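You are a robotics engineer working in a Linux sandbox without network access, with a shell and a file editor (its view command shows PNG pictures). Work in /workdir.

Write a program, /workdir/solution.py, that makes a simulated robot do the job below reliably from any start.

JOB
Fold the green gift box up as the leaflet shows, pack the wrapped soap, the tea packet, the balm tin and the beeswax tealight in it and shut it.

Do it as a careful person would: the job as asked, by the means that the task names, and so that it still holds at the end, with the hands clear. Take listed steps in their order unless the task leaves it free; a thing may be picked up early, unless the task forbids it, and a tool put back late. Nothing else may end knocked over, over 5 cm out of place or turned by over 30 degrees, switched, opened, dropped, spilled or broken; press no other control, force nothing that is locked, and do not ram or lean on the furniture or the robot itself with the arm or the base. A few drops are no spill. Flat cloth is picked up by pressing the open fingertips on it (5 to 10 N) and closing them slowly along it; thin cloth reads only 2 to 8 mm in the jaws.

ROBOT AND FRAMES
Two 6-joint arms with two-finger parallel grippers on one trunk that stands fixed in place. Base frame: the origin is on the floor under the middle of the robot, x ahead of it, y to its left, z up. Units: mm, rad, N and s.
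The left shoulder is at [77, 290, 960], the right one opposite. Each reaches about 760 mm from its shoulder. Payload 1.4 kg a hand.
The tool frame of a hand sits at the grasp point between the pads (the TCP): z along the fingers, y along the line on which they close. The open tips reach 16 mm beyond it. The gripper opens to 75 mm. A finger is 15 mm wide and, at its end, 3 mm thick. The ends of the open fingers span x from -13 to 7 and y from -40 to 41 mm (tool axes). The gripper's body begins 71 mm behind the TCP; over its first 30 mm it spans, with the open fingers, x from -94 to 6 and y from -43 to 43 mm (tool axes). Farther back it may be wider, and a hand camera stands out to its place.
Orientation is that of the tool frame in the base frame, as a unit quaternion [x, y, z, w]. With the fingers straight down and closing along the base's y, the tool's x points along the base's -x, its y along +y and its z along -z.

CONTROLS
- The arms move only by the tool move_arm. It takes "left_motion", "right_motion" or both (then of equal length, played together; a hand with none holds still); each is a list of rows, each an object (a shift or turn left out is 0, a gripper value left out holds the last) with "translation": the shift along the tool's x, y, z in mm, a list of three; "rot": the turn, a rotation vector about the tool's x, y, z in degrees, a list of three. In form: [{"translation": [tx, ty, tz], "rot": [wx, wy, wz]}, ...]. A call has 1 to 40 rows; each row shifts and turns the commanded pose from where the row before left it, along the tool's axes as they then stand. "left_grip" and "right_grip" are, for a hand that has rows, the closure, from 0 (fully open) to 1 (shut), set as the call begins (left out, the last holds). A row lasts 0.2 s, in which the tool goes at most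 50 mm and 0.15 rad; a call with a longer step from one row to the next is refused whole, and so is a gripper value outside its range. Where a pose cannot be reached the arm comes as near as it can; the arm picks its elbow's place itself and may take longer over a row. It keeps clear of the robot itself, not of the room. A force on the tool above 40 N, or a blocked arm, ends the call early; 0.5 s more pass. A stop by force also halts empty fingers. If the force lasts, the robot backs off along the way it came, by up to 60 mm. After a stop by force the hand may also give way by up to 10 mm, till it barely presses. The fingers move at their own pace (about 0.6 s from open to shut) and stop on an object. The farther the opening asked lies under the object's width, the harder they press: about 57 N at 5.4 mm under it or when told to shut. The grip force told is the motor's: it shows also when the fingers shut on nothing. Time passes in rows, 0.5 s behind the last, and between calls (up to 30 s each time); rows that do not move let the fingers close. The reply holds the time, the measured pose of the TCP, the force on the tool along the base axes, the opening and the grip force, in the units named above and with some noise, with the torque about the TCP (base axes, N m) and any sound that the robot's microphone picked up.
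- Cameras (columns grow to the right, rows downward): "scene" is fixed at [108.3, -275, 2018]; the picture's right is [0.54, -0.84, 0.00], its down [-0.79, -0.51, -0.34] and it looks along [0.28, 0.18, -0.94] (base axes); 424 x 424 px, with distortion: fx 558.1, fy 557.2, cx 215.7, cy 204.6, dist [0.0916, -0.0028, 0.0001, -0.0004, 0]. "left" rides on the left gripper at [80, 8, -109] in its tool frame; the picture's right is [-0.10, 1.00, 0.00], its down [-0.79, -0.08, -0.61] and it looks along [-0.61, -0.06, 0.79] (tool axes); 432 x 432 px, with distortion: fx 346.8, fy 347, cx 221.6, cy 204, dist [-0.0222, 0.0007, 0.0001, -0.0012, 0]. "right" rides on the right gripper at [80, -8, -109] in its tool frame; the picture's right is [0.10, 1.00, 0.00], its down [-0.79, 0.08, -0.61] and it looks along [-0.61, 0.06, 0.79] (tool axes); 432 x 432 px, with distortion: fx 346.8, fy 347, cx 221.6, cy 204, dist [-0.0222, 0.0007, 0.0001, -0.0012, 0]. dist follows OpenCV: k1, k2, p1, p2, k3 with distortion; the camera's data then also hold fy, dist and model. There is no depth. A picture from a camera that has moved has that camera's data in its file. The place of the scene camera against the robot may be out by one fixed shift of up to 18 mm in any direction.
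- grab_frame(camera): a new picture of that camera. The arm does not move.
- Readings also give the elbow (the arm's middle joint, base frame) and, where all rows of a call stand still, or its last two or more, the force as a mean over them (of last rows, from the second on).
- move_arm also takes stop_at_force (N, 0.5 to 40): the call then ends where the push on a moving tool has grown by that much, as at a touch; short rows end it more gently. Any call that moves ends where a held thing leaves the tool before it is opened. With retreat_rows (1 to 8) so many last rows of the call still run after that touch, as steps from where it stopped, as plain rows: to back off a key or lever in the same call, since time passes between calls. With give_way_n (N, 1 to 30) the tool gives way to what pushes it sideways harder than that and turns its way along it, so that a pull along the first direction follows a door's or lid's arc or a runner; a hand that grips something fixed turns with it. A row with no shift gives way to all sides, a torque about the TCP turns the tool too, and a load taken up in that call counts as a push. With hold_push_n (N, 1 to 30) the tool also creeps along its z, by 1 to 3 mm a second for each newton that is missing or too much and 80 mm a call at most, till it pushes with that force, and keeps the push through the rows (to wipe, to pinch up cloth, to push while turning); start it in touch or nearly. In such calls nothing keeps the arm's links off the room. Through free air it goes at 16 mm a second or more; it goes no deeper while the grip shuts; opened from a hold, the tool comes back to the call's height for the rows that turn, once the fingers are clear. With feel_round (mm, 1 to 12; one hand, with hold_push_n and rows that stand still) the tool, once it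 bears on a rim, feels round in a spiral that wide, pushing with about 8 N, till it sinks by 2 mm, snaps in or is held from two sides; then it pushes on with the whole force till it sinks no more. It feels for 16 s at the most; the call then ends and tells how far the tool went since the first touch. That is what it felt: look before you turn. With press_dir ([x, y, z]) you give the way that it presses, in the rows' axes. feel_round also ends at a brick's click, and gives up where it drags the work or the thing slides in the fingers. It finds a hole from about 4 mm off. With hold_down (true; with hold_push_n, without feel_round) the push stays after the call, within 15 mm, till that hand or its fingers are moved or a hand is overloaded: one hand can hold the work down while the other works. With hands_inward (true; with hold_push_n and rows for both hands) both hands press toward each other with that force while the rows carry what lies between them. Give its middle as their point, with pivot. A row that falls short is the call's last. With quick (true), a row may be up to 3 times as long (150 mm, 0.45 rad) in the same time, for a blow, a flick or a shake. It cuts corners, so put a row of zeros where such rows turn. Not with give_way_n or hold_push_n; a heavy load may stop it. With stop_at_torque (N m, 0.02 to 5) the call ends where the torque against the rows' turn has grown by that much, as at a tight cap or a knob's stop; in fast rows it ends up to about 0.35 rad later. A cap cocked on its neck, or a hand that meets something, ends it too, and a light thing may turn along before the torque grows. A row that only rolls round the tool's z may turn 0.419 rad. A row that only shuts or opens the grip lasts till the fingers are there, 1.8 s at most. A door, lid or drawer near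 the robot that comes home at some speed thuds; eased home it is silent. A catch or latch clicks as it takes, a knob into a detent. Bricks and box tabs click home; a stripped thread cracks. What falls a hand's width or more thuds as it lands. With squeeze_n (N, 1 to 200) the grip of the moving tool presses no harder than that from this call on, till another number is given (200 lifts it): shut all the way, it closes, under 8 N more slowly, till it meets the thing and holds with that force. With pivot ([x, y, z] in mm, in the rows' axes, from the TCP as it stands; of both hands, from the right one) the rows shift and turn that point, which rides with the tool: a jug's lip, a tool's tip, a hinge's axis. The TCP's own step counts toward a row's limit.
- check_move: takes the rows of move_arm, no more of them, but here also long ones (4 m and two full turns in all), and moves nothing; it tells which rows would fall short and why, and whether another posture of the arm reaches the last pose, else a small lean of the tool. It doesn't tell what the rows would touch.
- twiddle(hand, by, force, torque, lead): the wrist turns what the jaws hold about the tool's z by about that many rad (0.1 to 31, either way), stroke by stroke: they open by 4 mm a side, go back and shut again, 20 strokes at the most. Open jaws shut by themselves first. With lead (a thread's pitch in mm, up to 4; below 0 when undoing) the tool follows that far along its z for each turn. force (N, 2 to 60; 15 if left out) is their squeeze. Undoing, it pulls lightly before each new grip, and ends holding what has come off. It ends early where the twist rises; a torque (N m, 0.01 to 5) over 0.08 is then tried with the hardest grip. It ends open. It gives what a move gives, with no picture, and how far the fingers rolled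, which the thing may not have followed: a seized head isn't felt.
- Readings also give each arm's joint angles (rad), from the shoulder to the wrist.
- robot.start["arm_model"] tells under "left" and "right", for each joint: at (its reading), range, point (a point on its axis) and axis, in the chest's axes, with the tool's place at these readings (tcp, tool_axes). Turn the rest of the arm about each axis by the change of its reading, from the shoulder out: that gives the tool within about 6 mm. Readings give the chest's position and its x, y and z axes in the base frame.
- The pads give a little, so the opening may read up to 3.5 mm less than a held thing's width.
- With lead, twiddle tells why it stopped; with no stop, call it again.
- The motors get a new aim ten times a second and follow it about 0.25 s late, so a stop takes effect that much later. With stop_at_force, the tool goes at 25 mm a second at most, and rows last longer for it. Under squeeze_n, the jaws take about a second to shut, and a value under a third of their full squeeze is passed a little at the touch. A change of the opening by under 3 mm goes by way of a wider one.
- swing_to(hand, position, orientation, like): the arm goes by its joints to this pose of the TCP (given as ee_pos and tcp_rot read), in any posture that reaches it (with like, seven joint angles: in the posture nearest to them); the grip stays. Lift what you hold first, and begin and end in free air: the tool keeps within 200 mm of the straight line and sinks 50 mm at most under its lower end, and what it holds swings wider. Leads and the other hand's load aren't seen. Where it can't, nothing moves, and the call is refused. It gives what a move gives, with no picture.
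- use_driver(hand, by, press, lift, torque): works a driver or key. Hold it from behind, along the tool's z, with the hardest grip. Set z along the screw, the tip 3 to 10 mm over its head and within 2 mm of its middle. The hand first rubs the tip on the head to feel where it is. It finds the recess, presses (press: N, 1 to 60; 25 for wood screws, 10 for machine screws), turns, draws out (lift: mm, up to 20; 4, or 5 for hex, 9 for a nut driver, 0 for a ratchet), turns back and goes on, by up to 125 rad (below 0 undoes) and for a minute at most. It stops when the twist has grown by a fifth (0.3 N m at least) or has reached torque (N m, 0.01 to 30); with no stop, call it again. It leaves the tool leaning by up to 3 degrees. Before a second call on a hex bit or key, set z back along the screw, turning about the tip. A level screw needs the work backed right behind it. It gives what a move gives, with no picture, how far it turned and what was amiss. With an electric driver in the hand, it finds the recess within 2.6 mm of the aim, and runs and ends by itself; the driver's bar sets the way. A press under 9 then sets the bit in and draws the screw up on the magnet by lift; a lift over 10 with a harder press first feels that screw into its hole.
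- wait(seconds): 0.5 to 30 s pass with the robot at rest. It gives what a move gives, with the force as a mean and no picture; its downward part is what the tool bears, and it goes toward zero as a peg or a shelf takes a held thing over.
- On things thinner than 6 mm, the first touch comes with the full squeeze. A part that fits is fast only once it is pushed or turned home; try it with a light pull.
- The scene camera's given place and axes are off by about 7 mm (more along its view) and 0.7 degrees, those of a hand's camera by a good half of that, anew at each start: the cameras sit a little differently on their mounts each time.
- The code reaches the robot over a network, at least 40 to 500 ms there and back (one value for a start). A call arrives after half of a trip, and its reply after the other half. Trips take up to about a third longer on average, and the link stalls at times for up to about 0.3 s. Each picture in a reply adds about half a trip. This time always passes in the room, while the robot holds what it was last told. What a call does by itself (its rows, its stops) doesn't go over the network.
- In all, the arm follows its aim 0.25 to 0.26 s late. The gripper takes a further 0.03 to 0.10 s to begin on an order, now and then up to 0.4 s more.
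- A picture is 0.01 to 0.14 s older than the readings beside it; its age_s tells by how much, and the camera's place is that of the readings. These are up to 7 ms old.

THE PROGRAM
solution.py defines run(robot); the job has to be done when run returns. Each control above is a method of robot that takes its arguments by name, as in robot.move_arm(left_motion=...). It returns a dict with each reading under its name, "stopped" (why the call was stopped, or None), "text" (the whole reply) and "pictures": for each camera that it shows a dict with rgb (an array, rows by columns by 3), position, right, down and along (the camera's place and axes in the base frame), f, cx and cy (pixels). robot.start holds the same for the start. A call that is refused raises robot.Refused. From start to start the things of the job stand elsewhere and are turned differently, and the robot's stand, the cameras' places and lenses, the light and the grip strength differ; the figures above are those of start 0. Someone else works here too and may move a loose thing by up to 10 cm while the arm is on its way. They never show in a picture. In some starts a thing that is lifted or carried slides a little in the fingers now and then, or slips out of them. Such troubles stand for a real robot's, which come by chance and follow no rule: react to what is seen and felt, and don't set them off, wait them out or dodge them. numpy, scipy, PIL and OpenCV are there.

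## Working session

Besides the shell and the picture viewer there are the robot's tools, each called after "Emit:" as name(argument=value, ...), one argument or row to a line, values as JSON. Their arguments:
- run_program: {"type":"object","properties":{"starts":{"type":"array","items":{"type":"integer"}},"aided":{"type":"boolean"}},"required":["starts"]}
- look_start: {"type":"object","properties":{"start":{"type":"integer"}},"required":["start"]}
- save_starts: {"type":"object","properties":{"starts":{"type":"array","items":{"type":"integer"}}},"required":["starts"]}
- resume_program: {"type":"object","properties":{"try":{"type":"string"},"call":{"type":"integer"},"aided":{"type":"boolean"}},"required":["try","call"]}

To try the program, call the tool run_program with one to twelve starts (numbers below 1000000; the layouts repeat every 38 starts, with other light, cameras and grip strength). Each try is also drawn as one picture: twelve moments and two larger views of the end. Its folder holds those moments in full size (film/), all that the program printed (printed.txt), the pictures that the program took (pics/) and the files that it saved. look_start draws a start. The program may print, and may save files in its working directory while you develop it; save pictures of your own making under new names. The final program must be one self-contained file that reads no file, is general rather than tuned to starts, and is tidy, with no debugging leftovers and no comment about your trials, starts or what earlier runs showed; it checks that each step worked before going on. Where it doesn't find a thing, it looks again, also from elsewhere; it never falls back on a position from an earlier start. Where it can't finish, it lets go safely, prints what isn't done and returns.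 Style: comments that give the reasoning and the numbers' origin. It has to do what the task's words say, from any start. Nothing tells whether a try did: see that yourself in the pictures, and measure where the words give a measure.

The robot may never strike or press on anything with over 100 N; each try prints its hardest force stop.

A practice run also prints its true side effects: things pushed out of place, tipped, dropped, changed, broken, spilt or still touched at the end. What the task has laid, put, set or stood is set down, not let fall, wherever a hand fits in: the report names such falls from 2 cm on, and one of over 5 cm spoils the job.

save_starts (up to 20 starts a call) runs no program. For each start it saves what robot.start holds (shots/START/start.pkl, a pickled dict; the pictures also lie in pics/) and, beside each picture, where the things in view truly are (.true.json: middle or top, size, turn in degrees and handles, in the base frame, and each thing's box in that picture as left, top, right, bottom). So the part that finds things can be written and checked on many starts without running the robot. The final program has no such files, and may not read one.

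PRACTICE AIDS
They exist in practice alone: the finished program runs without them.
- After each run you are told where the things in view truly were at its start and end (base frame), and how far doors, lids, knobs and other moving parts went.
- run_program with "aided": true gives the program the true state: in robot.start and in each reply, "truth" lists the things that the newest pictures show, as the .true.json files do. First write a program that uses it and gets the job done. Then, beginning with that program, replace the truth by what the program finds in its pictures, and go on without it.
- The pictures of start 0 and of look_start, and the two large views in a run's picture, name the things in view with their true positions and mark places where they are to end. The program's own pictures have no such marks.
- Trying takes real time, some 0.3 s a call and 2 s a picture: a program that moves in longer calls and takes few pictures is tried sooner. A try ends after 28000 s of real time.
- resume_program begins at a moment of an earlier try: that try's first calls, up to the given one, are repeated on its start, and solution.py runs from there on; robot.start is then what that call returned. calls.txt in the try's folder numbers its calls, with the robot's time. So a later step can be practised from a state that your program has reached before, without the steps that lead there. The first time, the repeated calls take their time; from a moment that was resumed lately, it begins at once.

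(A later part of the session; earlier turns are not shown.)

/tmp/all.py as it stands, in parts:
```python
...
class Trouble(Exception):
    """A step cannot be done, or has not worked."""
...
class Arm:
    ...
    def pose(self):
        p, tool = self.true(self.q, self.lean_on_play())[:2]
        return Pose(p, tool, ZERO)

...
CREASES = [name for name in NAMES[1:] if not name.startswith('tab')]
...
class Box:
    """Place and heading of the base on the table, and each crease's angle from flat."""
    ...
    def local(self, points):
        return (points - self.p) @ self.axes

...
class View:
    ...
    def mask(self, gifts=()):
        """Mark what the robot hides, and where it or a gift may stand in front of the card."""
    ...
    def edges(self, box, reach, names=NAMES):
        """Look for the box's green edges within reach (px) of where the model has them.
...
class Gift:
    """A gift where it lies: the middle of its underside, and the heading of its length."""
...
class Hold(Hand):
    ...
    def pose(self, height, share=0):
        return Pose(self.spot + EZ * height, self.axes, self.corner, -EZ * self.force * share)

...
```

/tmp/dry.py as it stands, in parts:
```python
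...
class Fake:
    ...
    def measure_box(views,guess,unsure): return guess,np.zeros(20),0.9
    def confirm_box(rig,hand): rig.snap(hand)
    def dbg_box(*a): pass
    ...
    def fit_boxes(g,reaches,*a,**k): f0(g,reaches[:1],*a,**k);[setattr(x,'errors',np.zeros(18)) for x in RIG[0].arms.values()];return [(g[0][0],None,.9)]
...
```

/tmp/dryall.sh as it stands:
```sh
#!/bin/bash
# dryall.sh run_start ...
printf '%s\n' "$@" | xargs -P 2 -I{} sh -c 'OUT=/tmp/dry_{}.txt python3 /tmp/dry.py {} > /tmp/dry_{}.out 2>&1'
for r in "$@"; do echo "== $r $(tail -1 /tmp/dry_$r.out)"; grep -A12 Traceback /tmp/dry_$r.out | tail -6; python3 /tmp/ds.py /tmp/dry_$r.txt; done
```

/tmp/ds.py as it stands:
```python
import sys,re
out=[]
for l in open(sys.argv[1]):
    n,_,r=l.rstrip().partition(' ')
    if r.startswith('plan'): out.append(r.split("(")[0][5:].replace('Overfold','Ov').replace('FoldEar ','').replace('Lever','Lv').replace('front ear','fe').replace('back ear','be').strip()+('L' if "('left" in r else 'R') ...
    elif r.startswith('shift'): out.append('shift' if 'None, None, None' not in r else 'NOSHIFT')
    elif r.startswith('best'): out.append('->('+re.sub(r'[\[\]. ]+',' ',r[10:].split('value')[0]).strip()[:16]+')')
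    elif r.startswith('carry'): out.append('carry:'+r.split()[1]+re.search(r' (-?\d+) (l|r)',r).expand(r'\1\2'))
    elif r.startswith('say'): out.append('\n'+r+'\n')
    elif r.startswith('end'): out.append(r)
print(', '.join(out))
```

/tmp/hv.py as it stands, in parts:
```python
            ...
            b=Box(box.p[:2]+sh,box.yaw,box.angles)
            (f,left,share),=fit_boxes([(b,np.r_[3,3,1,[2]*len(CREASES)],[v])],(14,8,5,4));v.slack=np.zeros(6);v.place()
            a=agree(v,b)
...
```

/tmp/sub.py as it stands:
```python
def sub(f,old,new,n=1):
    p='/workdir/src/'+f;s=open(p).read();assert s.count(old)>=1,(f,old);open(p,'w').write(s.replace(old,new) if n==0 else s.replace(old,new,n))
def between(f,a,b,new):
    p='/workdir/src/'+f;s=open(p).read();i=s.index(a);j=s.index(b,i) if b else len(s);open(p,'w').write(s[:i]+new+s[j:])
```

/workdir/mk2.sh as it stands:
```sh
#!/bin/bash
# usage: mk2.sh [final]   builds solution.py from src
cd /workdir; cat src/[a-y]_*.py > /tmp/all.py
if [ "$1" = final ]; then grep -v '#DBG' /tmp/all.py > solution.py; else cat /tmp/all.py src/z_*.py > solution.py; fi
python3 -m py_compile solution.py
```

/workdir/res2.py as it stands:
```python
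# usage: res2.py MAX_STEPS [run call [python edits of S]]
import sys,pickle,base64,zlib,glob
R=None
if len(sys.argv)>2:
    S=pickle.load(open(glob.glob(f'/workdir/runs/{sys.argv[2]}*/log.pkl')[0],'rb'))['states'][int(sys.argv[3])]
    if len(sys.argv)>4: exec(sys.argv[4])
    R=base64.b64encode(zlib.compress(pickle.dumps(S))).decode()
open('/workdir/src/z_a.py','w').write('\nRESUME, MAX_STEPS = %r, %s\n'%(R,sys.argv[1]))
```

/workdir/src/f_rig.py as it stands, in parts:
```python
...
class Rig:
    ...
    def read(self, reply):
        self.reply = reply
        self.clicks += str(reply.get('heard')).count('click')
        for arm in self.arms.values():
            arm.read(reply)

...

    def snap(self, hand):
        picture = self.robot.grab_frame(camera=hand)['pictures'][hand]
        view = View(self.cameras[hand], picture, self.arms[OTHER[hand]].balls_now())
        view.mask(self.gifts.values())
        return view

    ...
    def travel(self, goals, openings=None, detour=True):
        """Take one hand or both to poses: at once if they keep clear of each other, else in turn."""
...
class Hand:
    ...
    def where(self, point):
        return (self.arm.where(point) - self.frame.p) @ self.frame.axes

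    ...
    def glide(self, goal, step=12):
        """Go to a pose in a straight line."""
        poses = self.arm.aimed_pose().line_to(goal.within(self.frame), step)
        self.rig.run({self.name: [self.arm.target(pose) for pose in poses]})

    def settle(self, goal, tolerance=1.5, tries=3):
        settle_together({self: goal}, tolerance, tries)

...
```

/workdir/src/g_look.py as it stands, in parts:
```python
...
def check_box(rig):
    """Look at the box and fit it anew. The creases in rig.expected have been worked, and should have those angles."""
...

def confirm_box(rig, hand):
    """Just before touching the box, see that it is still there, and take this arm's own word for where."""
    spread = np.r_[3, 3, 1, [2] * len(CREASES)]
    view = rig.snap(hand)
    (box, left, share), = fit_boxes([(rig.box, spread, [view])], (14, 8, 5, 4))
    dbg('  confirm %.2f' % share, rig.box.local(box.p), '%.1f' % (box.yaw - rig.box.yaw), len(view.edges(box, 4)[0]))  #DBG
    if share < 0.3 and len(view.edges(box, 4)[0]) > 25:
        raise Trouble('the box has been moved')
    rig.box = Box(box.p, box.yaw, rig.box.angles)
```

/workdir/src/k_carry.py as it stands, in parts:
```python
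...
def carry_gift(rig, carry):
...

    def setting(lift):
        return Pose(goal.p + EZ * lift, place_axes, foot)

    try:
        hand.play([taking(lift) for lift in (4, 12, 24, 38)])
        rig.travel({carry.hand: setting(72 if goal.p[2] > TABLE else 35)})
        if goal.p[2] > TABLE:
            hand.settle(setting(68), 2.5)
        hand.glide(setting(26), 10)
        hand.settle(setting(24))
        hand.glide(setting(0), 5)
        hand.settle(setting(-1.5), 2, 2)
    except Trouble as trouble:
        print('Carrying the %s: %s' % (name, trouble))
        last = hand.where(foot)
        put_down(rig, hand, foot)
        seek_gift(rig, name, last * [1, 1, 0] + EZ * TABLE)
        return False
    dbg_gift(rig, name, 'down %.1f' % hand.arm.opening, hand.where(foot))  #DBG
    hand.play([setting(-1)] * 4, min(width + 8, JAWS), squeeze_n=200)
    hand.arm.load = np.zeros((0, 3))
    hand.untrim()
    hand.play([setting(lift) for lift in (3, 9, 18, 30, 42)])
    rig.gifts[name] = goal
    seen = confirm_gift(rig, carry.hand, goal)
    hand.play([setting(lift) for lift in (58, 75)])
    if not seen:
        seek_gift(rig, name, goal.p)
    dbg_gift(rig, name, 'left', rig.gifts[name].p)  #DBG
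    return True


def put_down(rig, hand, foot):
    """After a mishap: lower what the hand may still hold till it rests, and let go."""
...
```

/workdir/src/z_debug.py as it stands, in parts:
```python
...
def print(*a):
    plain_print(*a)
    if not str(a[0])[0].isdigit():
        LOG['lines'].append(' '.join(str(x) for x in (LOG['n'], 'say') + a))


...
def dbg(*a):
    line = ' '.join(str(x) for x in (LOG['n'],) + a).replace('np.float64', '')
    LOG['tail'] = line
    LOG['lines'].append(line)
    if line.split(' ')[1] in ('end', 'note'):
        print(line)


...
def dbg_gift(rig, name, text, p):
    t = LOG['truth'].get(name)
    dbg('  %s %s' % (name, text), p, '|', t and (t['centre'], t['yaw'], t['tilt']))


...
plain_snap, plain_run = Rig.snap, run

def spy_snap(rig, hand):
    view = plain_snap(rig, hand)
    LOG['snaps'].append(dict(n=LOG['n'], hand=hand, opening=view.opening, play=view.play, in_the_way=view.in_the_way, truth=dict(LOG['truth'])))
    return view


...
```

```bash
cd /workdir; cat > /tmp/e1.py <<'EOF'
exec(open('/tmp/sub.py').read())
between('g_look.py',"def confirm_box(rig, hand):",None,'''def spot_box(rig, hand, held=()):
    """The box as one hand's camera now sees it past what the hand holds, or None if it is not where it was."""
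    view = rig.snap(hand, held)
    spread = np.r_[3, 3, 1, [2] * len(CREASES)]
    (box, _, share), = fit_boxes([(rig.box, spread, [view])], (24, 20) * len(held) + (14, 8, 5, 4))
    dbg('  confirm %.2f' % share, rig.box.local(box.p), '%.1f' % (box.yaw - rig.box.yaw), len(view.edges(box, 4)[0]))  #DBG
    # A box in its place has over half of its edges there. A handful of edges tells nothing.
    if share >= 0.3 or len(view.edges(box, 4)[0]) <= 25:
        return Box(box.p, box.yaw, rig.box.angles)
    return None


def confirm_box(rig, hand):
    """Just before touching the box, see that it is still there, and take this arm's own word for where."""
    box = spot_box(rig, hand)
    if not box:
        raise Trouble('the box has been moved')
    rig.box = box
''')
sub('f_rig.py','''    def snap(self, hand):
''','''    def snap(self, hand, held=()):
''')
sub('f_rig.py','view.mask(self.gifts.values())','view.mask([*self.gifts.values(), *held])')
sub('z_debug.py','''def spy_snap(rig, hand):
    view = plain_snap(rig, hand)''','''def spy_snap(rig, hand, held=()):
    view = plain_snap(rig, hand, held)''')
sub('k_carry.py','''            hand.settle(setting(68), 2.5)
        hand.glide(setting(26), 10)
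''','''            hand.settle(setting(68), 2.5)
            just_checked = rig.tried.pop(('taken back', name), False)
            if not just_checked and not spot_box(rig, carry.hand, [Gift(name, hand.where(foot), goal.yaw)]):
                print('The box does not show under the %s, which goes back to where it lay.' % name)
                rig.tried['taken back', name] = True
                goal, place_axes = gift, pose.axes
                rig.travel({carry.hand: setting(35)})
        hand.glide(setting(26), 10)
''')
sub('k_carry.py','''    dbg_gift(rig, name, 'left', rig.gifts[name].p)  #DBG
    return True
''','''    dbg_gift(rig, name, 'left', rig.gifts[name].p)  #DBG
    if goal is gift:
        check_box(rig)
    return goal is not gift
''')
EOF
python3 /tmp/e1.py; sed -i 's/    def confirm_box(rig,hand): rig.snap(hand)/    def spot_box(rig,hand,held=()): rig.snap(hand,held);return rig.box/' /tmp/dry.py; grep -n "spot_box" /tmp/dry.py
cat > /tmp/hv2.py <<'EOF'
s=open('/tmp/hv.py').read().replace('(14,8,5,4)','(24,20,14,8,5,4)');exec(s)
EOF
python3 /tmp/hv2.py 066_start138 066_start89 066_start90 066_start107 066_start111 066_start79 065_start101 065_start100 | cut -c1-120
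```

```text
41:    def spot_box(rig,hand,held=()): rig.snap(hand,held);return rig.box
066_start138 603 tea  0.00/0 0 (0.00) | 0.00/0 0 (0.00) | 0.00/0 0 (0.00) | 0.00/0 0 (0.00) | 0.00/0 0 (0.00)
066_start138 626 tea  0.01/82 0 (0.31) | 0.00/92 0 (0.33) | 0.01/85 1 (0.32) | 0.02/79 1 (0.31) | 0.00/116 0 (0.39)
066_start138 649 soap 0.00/0 0 (0.00) | 0.00/0 0 (0.00) | 0.00/0 0 (0.00) | 0.00/0 0 (0.00) | 0.00/0 0 (0.00)
066_start138 671 soap 0.00/62 0 (0.41) | 0.01/78 0 (0.49) | 0.00/88 1 (0.41) | 0.00/75 0 (0.41) | 0.00/80 1 (0.55)
066_start89 736 tea  0.64/66 4 (0.95) | 0.00/78 0 (0.87) | 0.03/98 3 (0.87) | 0.06/52 1 (0.88) | 0.00/39 0 (0.79)
066_start89 763 soap 0.77/95 2 (0.91) | 0.38/97 6 (0.83) | 0.07/113 3 (0.76) | 0.25/94 2 (0.84) | 0.04/94 1 (0.45)
066_start89 788 balm 0.80/59 3 (0.94) | 0.32/64 9 (0.92) | 0.14/66 3 (0.91) | 0.48/55 9 (0.92) | 0.12/119 1 (0.78)
066_start89 815 teal 0.09/34 6 (0.94) | 0.00/35 4 (0.91) | 0.00/31 0 (0.87) | 0.49/68 4 (0.94) | 0.03/29 0 (0.77)
066_start90 573 tea  0.70/69 1 (0.95) | 0.07/59 3 (0.86) | 0.08/99 0 (0.86) | 0.06/69 1 (0.87) | 0.00/56 0 (0.65)
066_start90 592 soap 0.79/125 1 (0.96) | 0.13/106 2 (0.63) | 0.36/113 1 (0.78) | 0.41/123 1 (0.80) | 0.03/69 1 (0.37)
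066_start90 613 balm 0.76/137 1 (0.95) | 0.34/122 3 (0.84) | 0.36/138 1 (0.89) | 0.52/93 1 (0.90) | 0.01/69 1 (0.70)
066_start90 635 teal 0.77/42 2 (0.88) | 0.29/46 1 (0.70) | 0.38/42 2 (0.83) | 0.32/54 2 (0.84) | 0.00/31 0 (0.55)
066_start107 640 tea  0.65/54 3 (0.96) | 0.00/49 5 (0.94) | 0.25/59 4 (0.91) | 0.02/48 5 (0.93) | 0.01/60 1 (0.72)
066_start107 662 soap 0.80/102 5 (0.87) | 0.25/122 7 (0.83) | 0.06/102 2 (0.69) | 0.59/126 9 (0.83) | 0.08/168 5 (0.49)
066_start107 684 balm 0.67/53 3 (0.92) | 0.00/58 0 (0.86) | 0.19/66 0 (0.89) | 0.42/49 7 (0.91) | 0.00/100 0 (0.81)
066_start107 708 teal 0.74/47 1 (0.91) | 0.02/45 5 (0.74) | 0.00/40 1 (0.76) | 0.00/48 0 (0.76) | 0.00/38 0 (0.59)
066_start111 603 tea  0.77/56 1 (0.96) | 0.21/51 5 (0.94) | 0.04/69 2 (0.89) | 0.29/58 2 (0.92) | 0.00/61 1 (0.78)
066_start111 623 soap 0.00/0 0 (0.00) | 0.00/0 0 (0.00) | 0.00/7 0 (0.00) | 0.00/0 0 (0.00) | 0.00/12 0 (0.00)
066_start111 650 soap 0.71/46 7 (0.93) | 0.42/50 1 (0.83) | 0.00/36 0 (0.81) | 0.67/33 8 (0.91) | 0.00/26 0 (0.50)
066_start111 673 balm 0.50/40 3 (0.92) | 0.00/57 1 (0.86) | 0.13/42 3 (0.88) | 0.18/40 6 (0.91) | 0.00/91 0 (0.80)
066_start111 697 teal 0.73/42 4 (0.90) | 0.29/46 4 (0.75) | 0.00/40 0 (0.73) | 0.28/52 9 (0.84) | 0.00/31 0 (0.60)
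066_start79 902 tea  0.70/95 1 (0.94) | 0.17/84 4 (0.82) | 0.10/94 3 (0.86) | 0.04/66 4 (0.82) | 0.00/41 0 (0.72)
066_start79 944 soap 0.68/94 3 (0.92) | 0.06/123 2 (0.63) | 0.12/83 2 (0.75) | 0.30/86 5 (0.85) | 0.02/120 4 (0.33)
066_start79 969 balm 0.57/51 3 (0.85) | 0.06/60 2 (0.85) | 0.37/53 5 (0.84) | 0.18/52 3 (0.84) | 0.01/85 0 (0.73)
066_start79 992 teal 0.77/68 1 (0.94) | 0.08/90 5 (0.70) | 0.16/90 4 (0.70) | 0.25/46 4 (0.81) | 0.00/102 0 (0.31)
065_start101 911 tea  0.34/134 3 (0.94) | 0.09/147 3 (0.74) | 0.17/112 7 (0.88) | 0.11/113 2 (0.91) | 0.01/136 1 (0.44)
065_start101 933 soap 0.00/0 0 (0.72) | 0.00/0 0 (0.60) | 0.00/0 0 (0.00) | 0.00/2 0 (0.47) | 0.00/0 0 (0.00)
065_start101 960 soap 0.37/87 4 (0.92) | 0.06/89 4 (0.79) | 0.12/82 6 (0.74) | 0.10/39 2 (0.82) | 0.00/82 0 (0.46)
065_start101 979 balm 0.45/50 1 (0.93) | 0.03/53 2 (0.88) | 0.13/60 5 (0.89) | 0.19/44 2 (0.92) | 0.00/86 0 (0.83)
065_start101 1006 teal 0.64/66 2 (0.87) | 0.62/71 3 (0.87) | 0.46/62 2 (0.84) | 0.38/77 2 (0.86) | 0.06/102 1 (0.57)
```

```bash
cd /workdir; grep -nE "say|stopped|^[0-9]+ (plan|pack|carry|shift|tow)|state" runs/066_start79/lines.txt | cut -c1-170 | head -150
```

```text
7:42   state 41 cpu 21
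8:42 plan Lever side+ -11 ('right', (35, -1, 35), None)
10:42 carry tealight 16 left 0 [333.5  70.5] -> [286. 255.] 0
16:61 shift ((14.0), 'left', ((0, 190, 3.0), 34), ((-45, -30, 3.0), 15)) to [ 322.9 -215.9  730. ] 18.974811260311235
24:74 shift ((10.751805520475983), 'left', ((45, 150, 3.0), 40), ((0, -30, 3.0), 6)) to [ 310. -200.  730.] 30.000000000000014
29:83 shift ((14.0), 'left', ((45, 150, 3.0), 37), ((45, -95, 3.0), 7)) to [ 310. -200.  730.] 29.999999999999986
34:92 plan Lever side+ -4 ('left', (-35, 1, -15), None)
46:112   state 110 cpu 32
47:112 plan Overfold side+ -11 ('left', (0, 1, -30, -3), ((-45, -50, 3.0), 3))
49:112 shift ((14.0), 'left', ((45, 190, 3.0), 34), ((-45, -95, 3.0), 56)) to [ 310. -250.  730.] 29.999999999999993
55:124 plan Overfold side+ -3 ('left', (-35, 1, -30, -10), ((-45, 0, 3.0), 58))
62:145   state 143 cpu 39
63:145 plan Lever side- -31 ('right', (-35, -1, -25), None)
65:145 shift ((14.0), 'left', ((45, 190, 3.0), 37), ((-45, -95, 3.0), 0)) to [ 364.3 -250.2  730. ] 21.204223114025723
70:154 shift ((14.0), 'left', ((0, 190, 3.0), 3), ((-45, -95, 3.0), 0)) to [ 400. -250.  730.] 15.0
78:166 plan Lever side- -10 ('right', (0, 1, 0), None)
80:166 carry soap 15 left 1 [429.  92.] -> [636. 255.] 0
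86:187 carry tea packet 16 left 0 [268. 152.] -> [531. 220.] 90
92:208 carry balm tin 16 left 0 [380. 219.] -> [391. 255.] 0
98:228 shift ((14.0), 'left', ((-45, 150, 3.0), 58), ((-45, -95, 3.0), 1)) to [ 370. -100.  730.] 0.0
104:238 plan Lever side- -1 ('right', (35, 1, -25), None)
119:261   state 259 cpu 51
120:261 plan Overfold side- -40 (None, None, None)
122:261 carry tealight 14 right 0 [284. 256.] -> [ 286. -445.] 0
128:281 carry balm tin 7 right 0 [395. 254.] -> [ 531. -410.] 0
131:287 carry balm tin 7 right 0 [392.  255.5] -> [ 531. -410.] 0
137:307 shift ((14.0), 'left', ((45, 150, 3.0), 40), ((0, -95, 3.0), 47)) to [340.   0. 730.] 30.00000000000001
143:317 plan Overfold side- -4 ('right', (-35, -1, -30, -10), ((45, -50, 3.0), 102))
150:333   state 331 cpu 61
151:333 plan Overfold side- -2 ('right', (-35, -1, 0, -10), ((45, 0, 3.0), 34))
157:349   state 347 cpu 63
158:349 plan FoldEar front ear+ -40 (None, None, None)
160:349 shift ((14.0), 'left', ((0, 150, 3.0), 34), ((-45, -95, 3.0), 39)) to [310. -50. 730.] 14.999999999999996
165:358 plan FoldEar front ear+ 4 ('right', (1, 12, -10), ((0, 220, 3.0), 42))
169:378   state 376 cpu 68
170:378 plan FoldEar front ear- -2 ('right', (-1, 12, 10), ((0, 220, 3.0), 42))
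174:400   state 398 cpu 69
175:400 plan FoldEar back ear+ -40 (None, None, None)
177:400 shift ((14.0), 'left', ((0, 190, 3.0), 42), ((45, -95, 3.0), 13)) to [310.   0. 730.] -1.2434497875801753e-14
182:409 plan FoldEar back ear+ 4 ('left', (1, 0, -45), ((0, -95, 3.0), 78))
186:431   state 429 cpu 75
187:431 plan FoldEar back ear- -40 (None, None, None)
189:431 shift ((14.0), 'left', ((45, 190, 3.0), 0), ((0, -30, 3.0), 59)) to [400.   0. 730.] 15.00000000000001
198:445 plan FoldEar back ear- -4 ('right', (-1, 0, -10), ((0, 220, 3.0), 109))
202:464   state 462 cpu 81
203:464 plan Overfold top 10 ('right', (0, -1, 15, -3), ((0, 140, 3.0), 16))
211:487 say Trouble: the fingers slip off the edge of the top
213:495   state 493 cpu 82
214:495 plan Overfold top 7 ('right', (0, -1, 30, -3), ((0, 95, 3.0), 2))
222:521 say Trouble: the fingers slip off the edge of the top
224:529   state 527 cpu 83
225:529 plan Overfold top 2 ('right', (0, -1, 30, 4), ((0, 95, 3.0), 16))
236:558   state 556 cpu 84
237:558 plan Overfold front 2 ('right', (0, -1, 30, -3), ((0, 20, 3.0), 49))
244:584   state 582 cpu 85
245:584 plan RollIn front 6 ('right', (-1, 25), ((0, 95, 3.0), 54))
263:614   state 612 cpu 86
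264:614 plan Lever wing+ -7 ('left', (-15, 1, 0), None)
277:634   state 632 cpu 86
278:634 plan Overfold wing+ -5 ('left', (0, 1, -15, -3), ((-32, 165, 3.0), 124))
285:657   state 655 cpu 87
286:657 plan Lever wing- -8 ('left', (-15, -1, 25), None)
291:669 say Trouble: the robot cut a move short
293:675   state 673 cpu 88
294:675 plan Lever wing- -7 ('left', (-15, -1, 15), None)
299:687 say Trouble: the robot cut a move short
301:693   state 691 cpu 88
302:693 plan Lever wing- -7 ('left', (-15, -1, 35), None)
308:707 say Trouble: the robot cut a move short
310:713   state 711 cpu 88
311:713 plan Overfold wing- -37 ('left', (0, -1, 30, 10), ((32, 195, 3.0), 258))
313:713 shift ((13.408838242998371), 'right', (0, 1, 0), None) to [ 340. -100.  730.] -15.000000000000007
316:730 plan Overfold wing- 0 ('left', (-15, 1, 15, -3), ((32, 140, 3.0), 71))
321:753 say Trouble: the fingers slip off the edge of the wing-
323:760   state 758 cpu 98
324:760 plan Lever wing- 4 ('right', (-15, 1, -15), None)
337:780   state 778 cpu 99
338:780 plan Overfold wing- -0 ('left', (-15, 1, 15, -10), ((32, 140, 3.0), 71))
345:800   state 798 cpu 99
346:800 plan Lever flap 4 ('left', (0, 1, -15), None)
359:819   state 817 cpu 100
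360:819 plan Overfold flap 11 ('left', (0, 1, 0, -10), ((0, 130, 3.0), 142))
366:834   state 832 cpu 101
367:834 plan StandBack back -40 (None, None, None)
369:834 shift ((15.0), 'right', (0, 1, 0), None) to [ 370. -250.  730.] -1.0658141036401503e-14
372:850 plan StandBack back -9 ('left', (1, 0), ((-20, -5, 3.0), 198))
378:870   state 868 cpu 103
380:870 shift ((15.0), 'right', (0, 1, 0), None) to [ 370. -150.  730.] -14.999999999999996
383:880   state 878 cpu 105
384:880 pack tea packet 15
385:880 carry tea packet 15 left 0 [533. 222.] -> [ 352.2 -113.6] -15
391:903   state 903 cpu 106
392:903 pack soap -4
393:903 carry soap -4 left 1 [643. 254.] -> [ 333.6 -163.4] -15
396:915 stopped stopped in row 8 (left hand): the held thing left the tool; the commanded pose is now the measured one
397:915 say Carrying the soap: stopped in row 8 (left hand): the held thing left the tool
399:919   state 917 cpu 107
400:919 pack soap -4
401:919 carry soap -4 left 1 [632.5 260.7] -> [ 333.6 -163.4] -15
407:945   state 945 cpu 108
408:945 pack balm tin 6
409:945 carry balm tin 6 right 0 [ 532. -409.] -> [ 418.3 -133.4] -15
415:970   state 970 cpu 109
416:970 pack tealight 12
417:970 carry tealight 12 right 0 [ 281. -446.] -> [ 400.7 -179.4] -15
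423:993   state 993 cpu 109
424:993 plan Shut lid 9 ('left', (1, -30), (1, 0))
436:1014 stopped stopped in row 4 (left hand): the force on the tool passed its limit at 40 N (the readings are from after the stop); the
437:1014 say Trouble: stopped in row 4 (left hand): the force on the tool passed its limit at 40 N (the readings are from after the stop)
439:1022   state 1020 cpu 112
440:1022 plan PressLid lid 13 ('left', ((-30, -20, 48), 59), None)
444:1029   state 1027 cpu 113
445:1029 say The box is folded, packed and shut.
```

```bash
cd /workdir; for r in runs/06[3-6]_start*; do s=${r##*start}; echo "$(basename $r) L$((s%38)) $(grep -c 'say Trouble' $r/lines.txt) $(grep 'say' $r/lines.txt | tail -1 | cut -c1-60)"; done | sort -k2,2V | column -c 200; python3 res2.py 99; ./mk2.sh; /tmp/dryall.sh 066_start138 066_start79 065_start101 066_start87 2>&1 | cut -c1-220 | tail -40
```

```text
== 066_start138 rows 3460 pics 99
Lv side+ -33R, ->(403 -250 -30 5), carry:soap16l, carry:tealight16l, shift, Lv side+ 5R, Ov side+ -6R, Lv side- -40R, ->(463 -250 -30 2), shift, Lv side- 2R, Ov side- 2L, fe+ 5R, fe- 3R, be+ -40R, ->(433 -200 15 2), shif
say done
, end  cpu 53
== 066_start79 rows 4105 pics 117
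Lv side+ -11R, ->(310 -200 30 1), carry:tealight16l, shift, shift, Lv side+ -5L, Ov side+ -13L, ->(310 -250 30 -4), shift, Ov side+ -4L, Lv side- -31R, ->(370 -250 30 -8), shift, Lv side- -8R, Ov side- -25R, ->(370 -200 
say done
, end  cpu 68
== 065_start101 rows 3661 pics 106
Lv side+ -40R, ->(439 -250 30 -4), shift, shift, Lv side+ -8R, Ov side+ -40R, ->(439 50 30 -7), carry:soap13l, carry:tea14r, shift, Ov side+ -8L, Lv side- -40R, ->(499 -50 30 -4), shift, Lv side- -4L, Ov side- 3R, fe+ -4
say done
, end  cpu 49
== 066_start87 rows 3406 pics 98
Lv side+ -6R, Ov side+ 3L, Lv side- -11R, ->(365 50 195 2), carry:soap14l, carry:tea14l, carry:tealight15r, carry:balm16l, shift, shift, Lv side- 2L, Ov side- -1L, fe+ -3L, fe- 4L, be+ 4R, be- -40R, ->(455 -50 165 4), be
say done
, end  cpu 52bash: column: command not found
```

```bash
cd /workdir; for r in runs/06[3-6]_start*; do s=${r##*start}; echo -n "L$((s%38)):$(basename $r | cut -c1-3):$(grep -c 'say Trouble' $r/lines.txt):$(grep -c 'say The box is' $r/lines.txt) "; echo; done | sort -V | tr '\n' ' '; echo; grep -h "route\|Trouble\|way of home" /tmp/dry_066_start138.txt /tmp/dry_066_start79.txt /tmp/dry_065_start101.txt /tmp/dry_066_start87.txt | cut -c1-200 | head -60
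```

```text
L0:063:2:0  L0:066:0:1  L1:066:0:1  L2:063:6:0  L3:066:7:1  L4:063:6:0  L5:066:0:1  L6:063:13:0  L7:063:13:0  L7:066:0:1  L8:066:1:1  L9:063:5:0  L10:063:6:0  L11:063:6:0  L11:066:0:1  L12:063:13:0  L13:063:7:0  L13:066:1:1  L14:063:2:0  L14:066:1:1  L15:063:6:0  L16:064:0:1  L17:064:1:1  L18:064:0:1  L19:064:2:1  L20:064:1:1  L21:064:0:1  L22:064:0:1  L23:064:0:1  L24:064:0:0  L24:065:6:0  L24:066:13:0  L25:064:13:0  L25:065:4:1  L26:064:1:1  L27:064:13:0  L28:065:0:1  L29:065:2:1  L30:065:1:1  L31:065:13:0  L31:066:1:1  L32:065:0:1  L33:065:0:1  L34:065:0:1  L35:065:0:0  L35:066:0:1  L36:065:1:1  L37:065:0:1  
164   route left lacks 32 [ 91.  82.  31. 129. 129. 550. 129.  21.] [ 64.  82.  31. 129. 129. 550. 129. -53.] [ 64. 203.  31. 370. 369. 688. 340. -38.]
```

Emit:
run_program(
  starts=[154,155,156,158,161,162,164,167,176,177,179,181],
  aided=true,
)

```text
start 154: the program ran to its end; ended at 1287 s after 665 calls; force stops 1, the hardest at 40 N; side effects: none; picture: runs/067_start154/film.png
truly, at the start (base frame, mm): green gift box middle [429.0, -217.0, 731.0], turned -3.0 degrees; wrapped soap middle [378.0, 251.0, 739.0], turned -36.0 degrees; green gift box inside top [429.0, -215.0, 733.0], turned -3.0 degrees; tea packet middle [524.0, 181.0, 739.0], turned -124.0 degrees; balm tin middle [382.0, 125.0, 739.0], turned 4.0 degrees; beeswax tealight middle [482.0, 306.0, 738.0], turned 180.0 degrees; green gift box left back ear middle [324.0, -117.0, 731.0], turned to 0.0 degrees (shut 90.0, open 0.0); green gift box left side middle [318.0, -210.0, 731.0], turned to -0.0 degrees (shut 90.0, open 0.0); green gift box left lid wing middle [340.0, -26.0, 731.0], turned to 0.0 degrees (shut 90.0, open 0.0);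 green gift box back wall middle [435.0, -123.0, 731.0], turned to -0.0 degrees (shut 90.0, open 0.0); green gift box lid middle [440.0, -35.0, 731.0], turned to -0.0 degrees (shut 90.0, open 0.0); green gift box left front ear middle [313.0, -305.0, 731.0], turned to -0.0 degrees (shut 90.0, open 0.0); green gift box front wall middle [424.0, -310.0, 731.0], turned to -0.0 degrees (shut 90.0, open 0.0); green gift box lid flap middle [445.0, 49.0, 731.0], turned to 0.0 degrees (shut 90.0, open 0.0); green gift box right back ear middle [546.0, -130.0, 731.0], turned to 0.0 degrees (shut 90.0, open 0.0); mould tube middle [402.0, 420.0, 772.0], turned -90.0 degrees
truly, at the end (base frame, mm): green gift box middle [387.0, -183.0, 731.0], turned 14.0 degrees; green gift box wall top middle [403.0, -248.0, 781.0], turned to 89.6 degrees (shut 90.0, open 0.0); mould tube middle [402.0, 420.0, 772.0], turned -90.0 degrees; green gift box left side middle [304.0, -204.0, 756.0], turned to 91.5 degrees (shut 90.0, open 0.0); green gift box left lid wing middle [307.0, -198.0, 759.0], turned to 90.8 degrees (shut 90.0, open 0.0); green gift box front wall middle [404.0, -251.0, 756.0], turned to 89.4 degrees (shut 90.0, open 0.0); green gift box inner wall middle [402.0, -244.0, 756.0], turned to 89.6 degrees (shut 90.0, open 0.0); green gift box lid flap middle [401.0, -239.0, 754.0], turned to 84.2 degrees (shut 90.0, open 0.0); green gift box lid middle [386.0, -177.0, 777.0], turned to 95.3 degrees (shut 90.0, open 0.0); mould tube middle [402.0, 495.0, 772.0], turned -90.0 degrees; green gift box right front ear middle [459.0, -234.0, 756.0], turned to 89.6 degrees (shut 90.0, open 0.0); mould tube middle [487.0, 420.0, 772.0], turned -90.0 degrees; green gift box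 back wall middle [370.0, -115.0, 756.0], turned to 87.6 degrees (shut 90.0, open 0.0); mould tube middle [487.0, 495.0, 772.0], turned -90.0 degrees; green gift box right lid wing middle [464.0, -159.0, 759.0], turned to 94.3 degrees (shut 90.0, open 0.0); green gift box right side middle [471.0, -163.0, 756.0], turned to 90.0 degrees (shut 90.0, open 0.0)
truly, parts that move: green gift box left back ear turns from 90 (shut) to 0 (open) degrees: 0 at the start, -72.7 to 159.7 on the way, 89.5 at the end; green gift box left side turns from 90 (shut) to 0 (open) degrees: -0 at the start, -0 to 159.3 on the way, 91.5 at the end; green gift box left lid wing turns from 90 (shut) to 0 (open) degrees: 0 at the start, 0 to 162.2 on the way, 90.8 at the end; green gift box back wall turns from 90 (shut) to 0 (open) degrees: -0 at the start, -6.8 to 90.6 on the way, 87.6 at the end; green gift box lid turns from 90 (shut) to 0 (open) degrees: -0 at the start, -0.2 to 95.4 on the way, 95.3 at the end; green gift box left front ear turns from 90 (shut) to 0 (open) degrees: -0 at the start, -72.8 to 161.6 on the way, 89.6 at the end; green gift box front wall turns from 90 (shut) to 0 (open) degrees: -0 at the start, -0.2 to 90.6 on the way, 89.4 at the end; green gift box lid flap turns from 90 (shut) to 0 (open) degrees: 0 at the start, 0 to 113.7 on the way, 84.2 at the end
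The box is folded, packed and shut.
665 end front 89 top 90 inner 90 back 88 lid 95 flap 84 side+ 90 side- 92 front ear+ 90 front ear- 90 back ear+ 89 back ear- 90 wing+ 94 wing- 91 cpu 77

start 155: the program ran to its end; ended at 1581 s after 810 calls; force stops 0; side effects: none; picture: runs/067_start155/film.png
truly, at the start (base frame, mm): green gift box middle [335.0, -242.0, 731.0], turned 2.0 degrees; wrapped soap middle [422.0, 89.0, 739.0], turned 151.0 degrees; green gift box inside top [334.0, -240.0, 733.0], turned 2.0 degrees; tea packet middle [264.0, 150.0, 739.0], turned 35.0 degrees; balm tin middle [375.0, 215.0, 739.0], turned -152.0 degrees; beeswax tealight middle [328.0, 67.0, 738.0], turned -16.0 degrees; green gift box back wall middle [331.0, -148.0, 731.0], turned to -0.0 degrees (shut 90.0, open 0.0); green gift box lid middle [328.0, -59.0, 731.0], turned to -0.0 degrees (shut 90.0, open 0.0); green gift box left back ear middle [220.0, -152.0, 731.0], turned to 0.0 degrees (shut 90.0, open 0.0); green gift box left lid wing middle [228.0, -60.0, 731.0], turned to 0.0 degrees (shut 90.0, open 0.0); green gift box lid flap middle [325.0, 24.0, 731.0], turned to 0.0 degrees (shut 90.0, open 0.0); green gift box left side middle [223.0, -246.0, 731.0], turned to -0.0 degrees (shut 90.0, open 0.0); green gift box right back ear middle [442.0, -145.0, 731.0], turned to 0.0 degrees (shut 90.0, open 0.0); green gift box right lid wing middle [428.0, -53.0, 731.0], turned to 0.0 degrees (shut 90.0, open 0.0); green gift box right side middle [446.0, -238.0, 731.0], turned to 0.0 degrees (shut 90.0, open 0.0); green gift box front wall middle [338.0, -335.0, 731.0], turned to -0.0 degrees (shut 90.0, open 0.0)
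truly, at the end (base frame, mm): green gift box inside top [368.0, -162.0, 733.0], turned -14.0 degrees; mould tube middle [387.0, 370.0, 772.0], turned -90.0 degrees; green gift box wall top middle [351.0, -228.0, 780.0], turned to 93.2 degrees (shut 90.0, open 0.0); green gift box front wall middle [350.0, -231.0, 756.0], turned to 89.4 degrees (shut 90.0, open 0.0); mould tube middle [387.0, 445.0, 772.0], turned -90.0 degrees; green gift box inner wall middle [352.0, -224.0, 756.0], turned to 86.0 degrees (shut 90.0, open 0.0); green gift box lid flap middle [353.0, -220.0, 754.0], turned to 84.2 degrees (shut 90.0, open 0.0); green gift box lid middle [369.0, -157.0, 777.0], turned to 95.3 degrees (shut 90.0, open 0.0); green gift box left side middle [284.0, -143.0, 756.0], turned to 90.6 degrees (shut 90.0, open 0.0); green gift box left lid wing middle [289.0, -139.0, 759.0], turned to 91.3 degrees (shut 90.0, open 0.0); green gift box right side middle [451.0, -185.0, 756.0], turned to 90.5 degrees (shut 90.0, open 0.0); green gift box left back ear middle [327.0, -85.0, 756.0], turned to 89.5 degrees (shut 90.0, open 0.0); green gift box back wall middle [384.0, -96.0, 756.0], turned to 87.6 degrees (shut 90.0, open 0.0); box leaflet middle [623.0, -87.0, 863.0], turned -87.0 degrees
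truly, parts that move: green gift box back wall turns from 90 (shut) to 0 (open) degrees: -0 at the start, -4.2 to 90.6 on the way, 87.6 at the end; green gift box lid turns from 90 (shut) to 0 (open) degrees: -0 at the start, -0.1 to 95.4 on the way, 95.3 at the end; green gift box left back ear turns from 90 (shut) to 0 (open) degrees: 0 at the start, -70.6 to 162.2 on the way, 89.5 at the end; green gift box left lid wing turns from 90 (shut) to 0 (open) degrees: 0 at the start, 0 to 164 on the way, 91.3 at the end; green gift box lid flap turns from 90 (shut) to 0 (open) degrees: 0 at the start, 0 to 115.3 on the way, 84.2 at the end; green gift box left side turns from 90 (shut) to 0 (open) degrees: -0 at the start, -0 to 158.4 on the way, 90.6 at the end; green gift box right back ear turns from 90 (shut) to 0 (open) degrees: 0 at the start, -74.6 to 157.9 on the way, 89.5 at the end; green gift box right lid wing turns from 90 (shut) to 0 (open) degrees: 0 at the start, 0 to 167.6 on the way, 94.8 at the end
The box is folded, packed and shut.
810 end front 89 top 93 inner 86 back 88 lid 95 flap 84 side+ 91 side- 91 front ear+ 90 front ear- 90 back ear+ 90 back ear- 90 wing+ 95 wing- 91 cpu 93

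start 156: the program ran to its end; ended at 1337 s after 659 calls; force stops 1, the hardest at 40 N; side effects: none; picture: runs/067_start156/film.png
truly, at the start (base frame, mm): green gift box middle [420.0, -109.0, 731.0], turned -10.0 degrees; wrapped soap middle [526.0, 246.0, 739.0], turned -168.0 degrees; tea packet middle [341.0, 269.0, 739.0], turned -74.0 degrees; balm tin middle [379.0, 371.0, 739.0], turned -146.0 degrees; beeswax tealight middle [451.0, 264.0, 738.0], turned 98.0 degrees; green gift box left back ear middle [326.0, 1.0, 731.0], turned to 0.0 degrees (shut 90.0, open 0.0); green gift box left side middle [310.0, -90.0, 731.0], turned to 0.0 degrees (shut 90.0, open 0.0); green gift box left lid wing middle [352.0, 90.0, 731.0], turned to 0.0 degrees (shut 90.0, open 0.0); green gift box back wall middle [436.0, -17.0, 731.0], turned to -0.0 degrees (shut 90.0, open 0.0); green gift box lid middle [451.0, 70.0, 731.0], turned to -0.0 degrees (shut 90.0, open 0.0); green gift box left front ear middle [294.0, -184.0, 731.0], turned to -0.0 degrees (shut 90.0, open 0.0); mould tube middle [352.0, 520.0, 772.0], turned -90.0 degrees; green gift box lid flap middle [465.0, 153.0, 731.0], turned to 0.0 degrees (shut 90.0, open 0.0); green gift box front wall middle [404.0, -202.0, 731.0], turned to -0.0 degrees (shut 90.0, open 0.0); mould tube middle [437.0, 520.0, 772.0], turned -90.0 degrees; green gift box wall top middle [399.0, -229.0, 731.0], turned to -0.0 degrees (shut 90.0, open 0.0)
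truly, at the end (base frame, mm): green gift box middle [311.0, -155.0, 731.0], turned -2.0 degrees; green gift box inside top [311.0, -153.0, 733.0], turned -2.0 degrees; green gift box wall top middle [309.0, -221.0, 781.0], turned to 84.8 degrees (shut 90.0, open 0.0); green gift box front wall middle [309.0, -224.0, 756.0], turned to 89.4 degrees (shut 90.0, open 0.0); green gift box inner wall middle [309.0, -217.0, 757.0], turned to 94.4 degrees (shut 90.0, open 0.0); green gift box left front ear middle [251.0, -219.0, 756.0], turned to 89.6 degrees (shut 90.0, open 0.0); green gift box lid flap middle [309.0, -213.0, 754.0], turned to 84.4 degrees (shut 90.0, open 0.0); green gift box lid middle [311.0, -148.0, 777.0], turned to 95.3 degrees (shut 90.0, open 0.0); green gift box left side middle [224.0, -152.0, 756.0], turned to 90.2 degrees (shut 90.0, open 0.0); green gift box left lid wing middle [229.0, -147.0, 759.0], turned to 88.6 degrees (shut 90.0, open 0.0); green gift box right lid wing middle [391.0, -153.0, 759.0], turned to 96.0 degrees (shut 90.0, open 0.0); green gift box right side middle [397.0, -158.0, 756.0], turned to 90.2 degrees (shut 90.0, open 0.0); green gift box left back ear middle [254.0, -87.0, 756.0], turned to 89.5 degrees (shut 90.0, open 0.0); green gift box back wall middle [313.0, -85.0, 756.0], turned to 87.6 degrees (shut 90.0, open 0.0); wick pin middle [582.0, 503.0, 800.0], turned -90.0 degrees
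truly, parts that move: green gift box left back ear turns from 90 (shut) to 0 (open) degrees: 0 at the start, -53.7 to 164.2 on the way, 89.5 at the end; green gift box left side turns from 90 (shut) to 0 (open) degrees: 0 at the start, 0 to 153.3 on the way, 90.2 at the end; green gift box left lid wing turns from 90 (shut) to 0 (open) degrees: 0 at the start, 0 to 156.4 on the way, 88.6 at the end; green gift box back wall turns from 90 (shut) to 0 (open) degrees: -0 at the start, -3.8 to 90.6 on the way, 87.6 at the end; green gift box lid turns from 90 (shut) to 0 (open) degrees: -0 at the start, -0.2 to 95.3 on the way, 95.3 at the end; green gift box left front ear turns from 90 (shut) to 0 (open) degrees: -0 at the start, -46.9 to 160.3 on the way, 89.6 at the end; green gift box lid flap turns from 90 (shut) to 0 (open) degrees: 0 at the start, 0 to 119.5 on the way, 84.4 at the end; green gift box front wall turns from 90 (shut) to 0 (open) degrees: -0 at the start, -0 to 90.7 on the way, 89.4 at the end
Trouble: stopped in row 3 (left hand): the force on the tool passed its limit at 40 N (the readings are from after the stop)
The box is folded, packed and shut.
659 end front 89 top 85 inner 94 back 88 lid 95 flap 84 side+ 90 side- 90 front ear+ 90 front ear- 90 back ear+ 90 back ear- 90 wing+ 96 wing- 89 cpu 95

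start 158: the program ran to its end; ended at 2718 s after 1304 calls; force stops 0; side effects: sampler balm was dropped, not set down; balm tin was let fall 13 cm into its place; picture: runs/067_start158/film.png
truly, at the start (base frame, mm): green gift box middle [529.0, -220.0, 731.0], turned 33.0 degrees; wrapped soap middle [527.0, 246.0, 739.0], turned -72.0 degrees; green gift box inside top [528.0, -219.0, 733.0], turned 33.0 degrees; tea packet middle [450.0, 125.0, 739.0], turned 156.0 degrees; balm tin middle [652.0, 145.0, 739.0], turned -149.0 degrees; beeswax tealight middle [619.0, 287.0, 738.0], turned -73.0 degrees; green gift box left back ear middle [385.0, -202.0, 731.0], turned to 0.0 degrees (shut 90.0, open 0.0); green gift box left lid wing middle [344.0, -120.0, 731.0], turned to 0.0 degrees (shut 90.0, open 0.0); mould tube middle [452.0, 545.0, 772.0], turned -90.0 degrees; mould tube middle [452.0, 470.0, 772.0], turned -90.0 degrees; green gift box lid middle [430.0, -67.0, 731.0], turned to -0.0 degrees (shut 90.0, open 0.0); green gift box back wall middle [478.0, -141.0, 731.0], turned to -0.0 degrees (shut 90.0, open 0.0); green gift box left side middle [436.0, -281.0, 731.0], turned to 0.0 degrees (shut 90.0, open 0.0); green gift box lid flap middle [384.0, 3.0, 731.0], turned to 0.0 degrees (shut 90.0, open 0.0); mould tube middle [537.0, 545.0, 772.0], turned -90.0 degrees; mould tube middle [537.0, 470.0, 772.0], turned -90.0 degrees
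truly, at the end (base frame, mm): green gift box middle [396.0, -9.0, 731.0], turned -13.0 degrees; wrapped soap middle [355.0, -18.0, 742.0], turned -14.0 degrees; green gift box inside top [397.0, -7.0, 733.0], turned -13.0 degrees; tea packet middle [379.0, 34.0, 742.0], turned -13.0 degrees; balm tin middle [679.0, 285.0, 739.0], turned 111.0 degrees; beeswax tealight middle [619.0, 287.0, 738.0], turned -73.0 degrees; green gift box lid flap middle [439.0, 177.0, 872.0], turned to 64.8 degrees (shut 90.0, open 0.0); green gift box left lid wing middle [350.0, 147.0, 823.0], turned to 94.6 degrees (shut 90.0, open 0.0); green gift box lid middle [431.0, 139.0, 808.0], turned to 4.9 degrees (shut 90.0, open 0.0); mould tube middle [452.0, 470.0, 772.0], turned -90.0 degrees; green gift box right lid wing middle [508.0, 110.0, 823.0], turned to 91.2 degrees (shut 90.0, open 0.0); mould tube middle [537.0, 470.0, 772.0], turned -90.0 degrees; green gift box left back ear middle [354.0, 68.0, 756.0], turned to 90.0 degrees (shut 90.0, open 0.0); green gift box wall top middle [382.0, -73.0, 781.0], turned to 87.0 degrees (shut 90.0, open 0.0); green gift box front wall middle [381.0, -77.0, 756.0], turned to 89.4 degrees (shut 90.0, open 0.0); green gift box back wall middle [416.0, 77.0, 747.0], turned to 40.0 degrees (shut 90.0, open 0.0)
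truly, parts that move: green gift box left back ear turns from 90 (shut) to 0 (open) degrees: 0 at the start, -64.3 to 160.2 on the way, 90 at the end; green gift box left lid wing turns from 90 (shut) to 0 (open) degrees: 0 at the start, 0 to 162.8 on the way, 94.6 at the end; green gift box lid turns from 90 (shut) to 0 (open) degrees: -0 at the start, -0.1 to 18.4 on the way, 4.9 at the end; green gift box back wall turns from 90 (shut) to 0 (open) degrees: -0 at the start, -0.7 to 90.6 on the way, 40 at the end; green gift box left side turns from 90 (shut) to 0 (open) degrees: 0 at the start, 0 to 157.9 on the way, 90.4 at the end; green gift box lid flap turns from 90 (shut) to 0 (open) degrees: 0 at the start, 0 to 115.6 on the way, 64.8 at the end; green gift box left front ear turns from 90 (shut) to 0 (open) degrees: -0 at the start, -68.6 to 156.7 on the way, 89.6 at the end; green gift box front wall turns from 90 (shut) to 0 (open) degrees: -0 at the start, -0.3 to 90.7 on the way, 89.4 at the end
Trouble: the fingers slip off the edge of the top
Trouble: the fingers slip off the edge of the top
Carrying the balm tin: stopped in row 9 (left hand): the held thing left the tool
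Trouble: the balm tin was not found
Trouble: the balm tin was not found
Trouble: the balm tin was not found
Trouble: the balm tin was not found
Trouble: the balm tin was not found
Trouble: the balm tin was not found
Trouble: the balm tin was not found
Trouble: the balm tin was not found
Trouble: the balm tin was not found
Trouble: the balm tin was not found
Trouble: the balm tin was not found
Not done: the balm tin was not found
1304 end front 89 top 87 inner 92 back 40 lid 5 flap 65 side+ 89 side- 90 front ear+ 90 front ear- 90 back ear+ 89 back ear- 90 wing+ 91 wing- 95 cpu 102

start 161: the program ran to its end; ended at 1543 s after 736 calls; force stops 0; side effects: none; picture: runs/067_start161/film.png
truly, at the start (base frame, mm): green gift box middle [427.0, -107.0, 731.0], turned 19.0 degrees; wrapped soap middle [451.0, 413.0, 739.0], turned -106.0 degrees; green gift box inside top [427.0, -105.0, 733.0], turned 19.0 degrees; tea packet middle [372.0, 429.0, 739.0], turned 104.0 degrees; balm tin middle [403.0, 279.0, 739.0], turned 47.0 degrees; beeswax tealight middle [508.0, 299.0, 738.0], turned -27.0 degrees; green gift box left back ear middle [292.0, -54.0, 731.0], turned to 0.0 degrees (shut 90.0, open 0.0); green gift box left lid wing middle [272.0, 36.0, 731.0], turned to 0.0 degrees (shut 90.0, open 0.0); mould tube middle [402.0, 595.0, 772.0], turned -90.0 degrees; green gift box back wall middle [397.0, -18.0, 731.0], turned to -0.0 degrees (shut 90.0, open 0.0); green gift box lid middle [368.0, 66.0, 731.0], turned to -0.0 degrees (shut 90.0, open 0.0); green gift box left side middle [322.0, -143.0, 731.0], turned to -0.0 degrees (shut 90.0, open 0.0); mould tube middle [402.0, 520.0, 772.0], turned -90.0 degrees; green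 gift box lid flap middle [341.0, 145.0, 731.0], turned to 0.0 degrees (shut 90.0, open 0.0); mould tube middle [487.0, 595.0, 772.0], turned -90.0 degrees; green gift box right lid wing middle [462.0, 101.0, 731.0], turned to 0.0 degrees (shut 90.0, open 0.0)
truly, at the end (base frame, mm): green gift box middle [418.0, -74.0, 731.0], turned 27.0 degrees; green gift box inside top [417.0, -73.0, 733.0], turned 27.0 degrees; green gift box left front ear middle [398.0, -159.0, 756.0], turned to 89.6 degrees (shut 90.0, open 0.0); green gift box left side middle [341.0, -114.0, 756.0], turned to 89.8 degrees (shut 90.0, open 0.0); green gift box left lid wing middle [343.0, -108.0, 759.0], turned to 88.2 degrees (shut 90.0, open 0.0); green gift box wall top middle [449.0, -133.0, 781.0], turned to 88.2 degrees (shut 90.0, open 0.0); green gift box front wall middle [450.0, -136.0, 756.0], turned to 89.4 degrees (shut 90.0, open 0.0); green gift box inner wall middle [447.0, -130.0, 757.0], turned to 91.2 degrees (shut 90.0, open 0.0); green gift box lid flap middle [445.0, -126.0, 754.0], turned to 84.0 degrees (shut 90.0, open 0.0); mould tube middle [487.0, 520.0, 772.0], turned -90.0 degrees; green gift box lid middle [415.0, -68.0, 777.0], turned to 95.3 degrees (shut 90.0, open 0.0); green gift box back wall middle [386.0, -12.0, 756.0], turned to 87.6 degrees (shut 90.0, open 0.0); wick pin middle [632.0, 503.0, 800.0], turned -90.0 degrees; green gift box right side middle [495.0, -34.0, 756.0], turned to 89.8 degrees (shut 90.0, open 0.0); wick pin middle [632.0, 537.0, 800.0], turned -90.0 degrees; wick pin middle [632.0, 571.0, 800.0], turned -90.0 degrees
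truly, parts that move: green gift box left back ear turns from 90 (shut) to 0 (open) degrees: 0 at the start, -45.9 to 163.4 on the way, 89.5 at the end; green gift box left lid wing turns from 90 (shut) to 0 (open) degrees: 0 at the start, 0 to 163.1 on the way, 88.2 at the end; green gift box back wall turns from 90 (shut) to 0 (open) degrees: -0 at the start, -4.9 to 90.6 on the way, 87.6 at the end; green gift box lid turns from 90 (shut) to 0 (open) degrees: -0 at the start, -0.4 to 95.4 on the way, 95.3 at the end; green gift box left side turns from 90 (shut) to 0 (open) degrees: -0 at the start, -0 to 153 on the way, 89.8 at the end; green gift box lid flap turns from 90 (shut) to 0 (open) degrees: 0 at the start, 0 to 118.1 on the way, 84 at the end; green gift box right lid wing turns from 90 (shut) to 0 (open) degrees: 0 at the start, 0 to 166.5 on the way, 91.9 at the end; green gift box left front ear turns from 90 (shut) to 0 (open) degrees: -0 at the start, -52.8 to 161.9 on the way, 89.6 at the end
Trouble: the fingers slip off the edge of the top
The box is folded, packed and shut.
736 end front 89 top 88 inner 91 back 88 lid 95 flap 84 side+ 89 side- 90 front ear+ 90 front ear- 90 back ear+ 90 back ear- 90 wing+ 92 wing- 88 cpu 91

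start 162: the program ran to its end; ended at 1452 s after 702 calls; force stops 0; side effects: none; picture: runs/067_start162/film.png
truly, at the start (base frame, mm): green gift box middle [470.0, -253.0, 731.0], turned -3.0 degrees; wrapped soap middle [519.0, 236.0, 739.0], turned 41.0 degrees; green gift box inside top [470.0, -251.0, 733.0], turned -3.0 degrees; tea packet middle [334.0, 299.0, 739.0], turned 100.0 degrees; balm tin middle [383.0, 144.0, 739.0], turned 150.0 degrees; beeswax tealight middle [364.0, 62.0, 738.0], turned -12.0 degrees; green gift box left back ear middle [364.0, -155.0, 731.0], turned to 0.0 degrees (shut 90.0, open 0.0); green gift box left lid wing middle [378.0, -64.0, 731.0], turned to 0.0 degrees (shut 90.0, open 0.0); green gift box left side middle [359.0, -248.0, 731.0], turned to 0.0 degrees (shut 90.0, open 0.0); green gift box back wall middle [474.0, -159.0, 731.0], turned to -0.0 degrees (shut 90.0, open 0.0); green gift box lid middle [478.0, -71.0, 731.0], turned to -0.0 degrees (shut 90.0, open 0.0); green gift box lid flap middle [482.0, 13.0, 731.0], turned to 0.0 degrees (shut 90.0, open 0.0); green gift box left front ear middle [355.0, -343.0, 731.0], turned to -0.0 degrees (shut 90.0, open 0.0); green gift box right lid wing middle [579.0, -73.0, 731.0], turned to 0.0 degrees (shut 90.0, open 0.0); green gift box right back ear middle [585.0, -165.0, 731.0], turned to 0.0 degrees (shut 90.0, open 0.0); green gift box front wall middle [466.0, -347.0, 731.0], turned to -0.0 degrees (shut 90.0, open 0.0)
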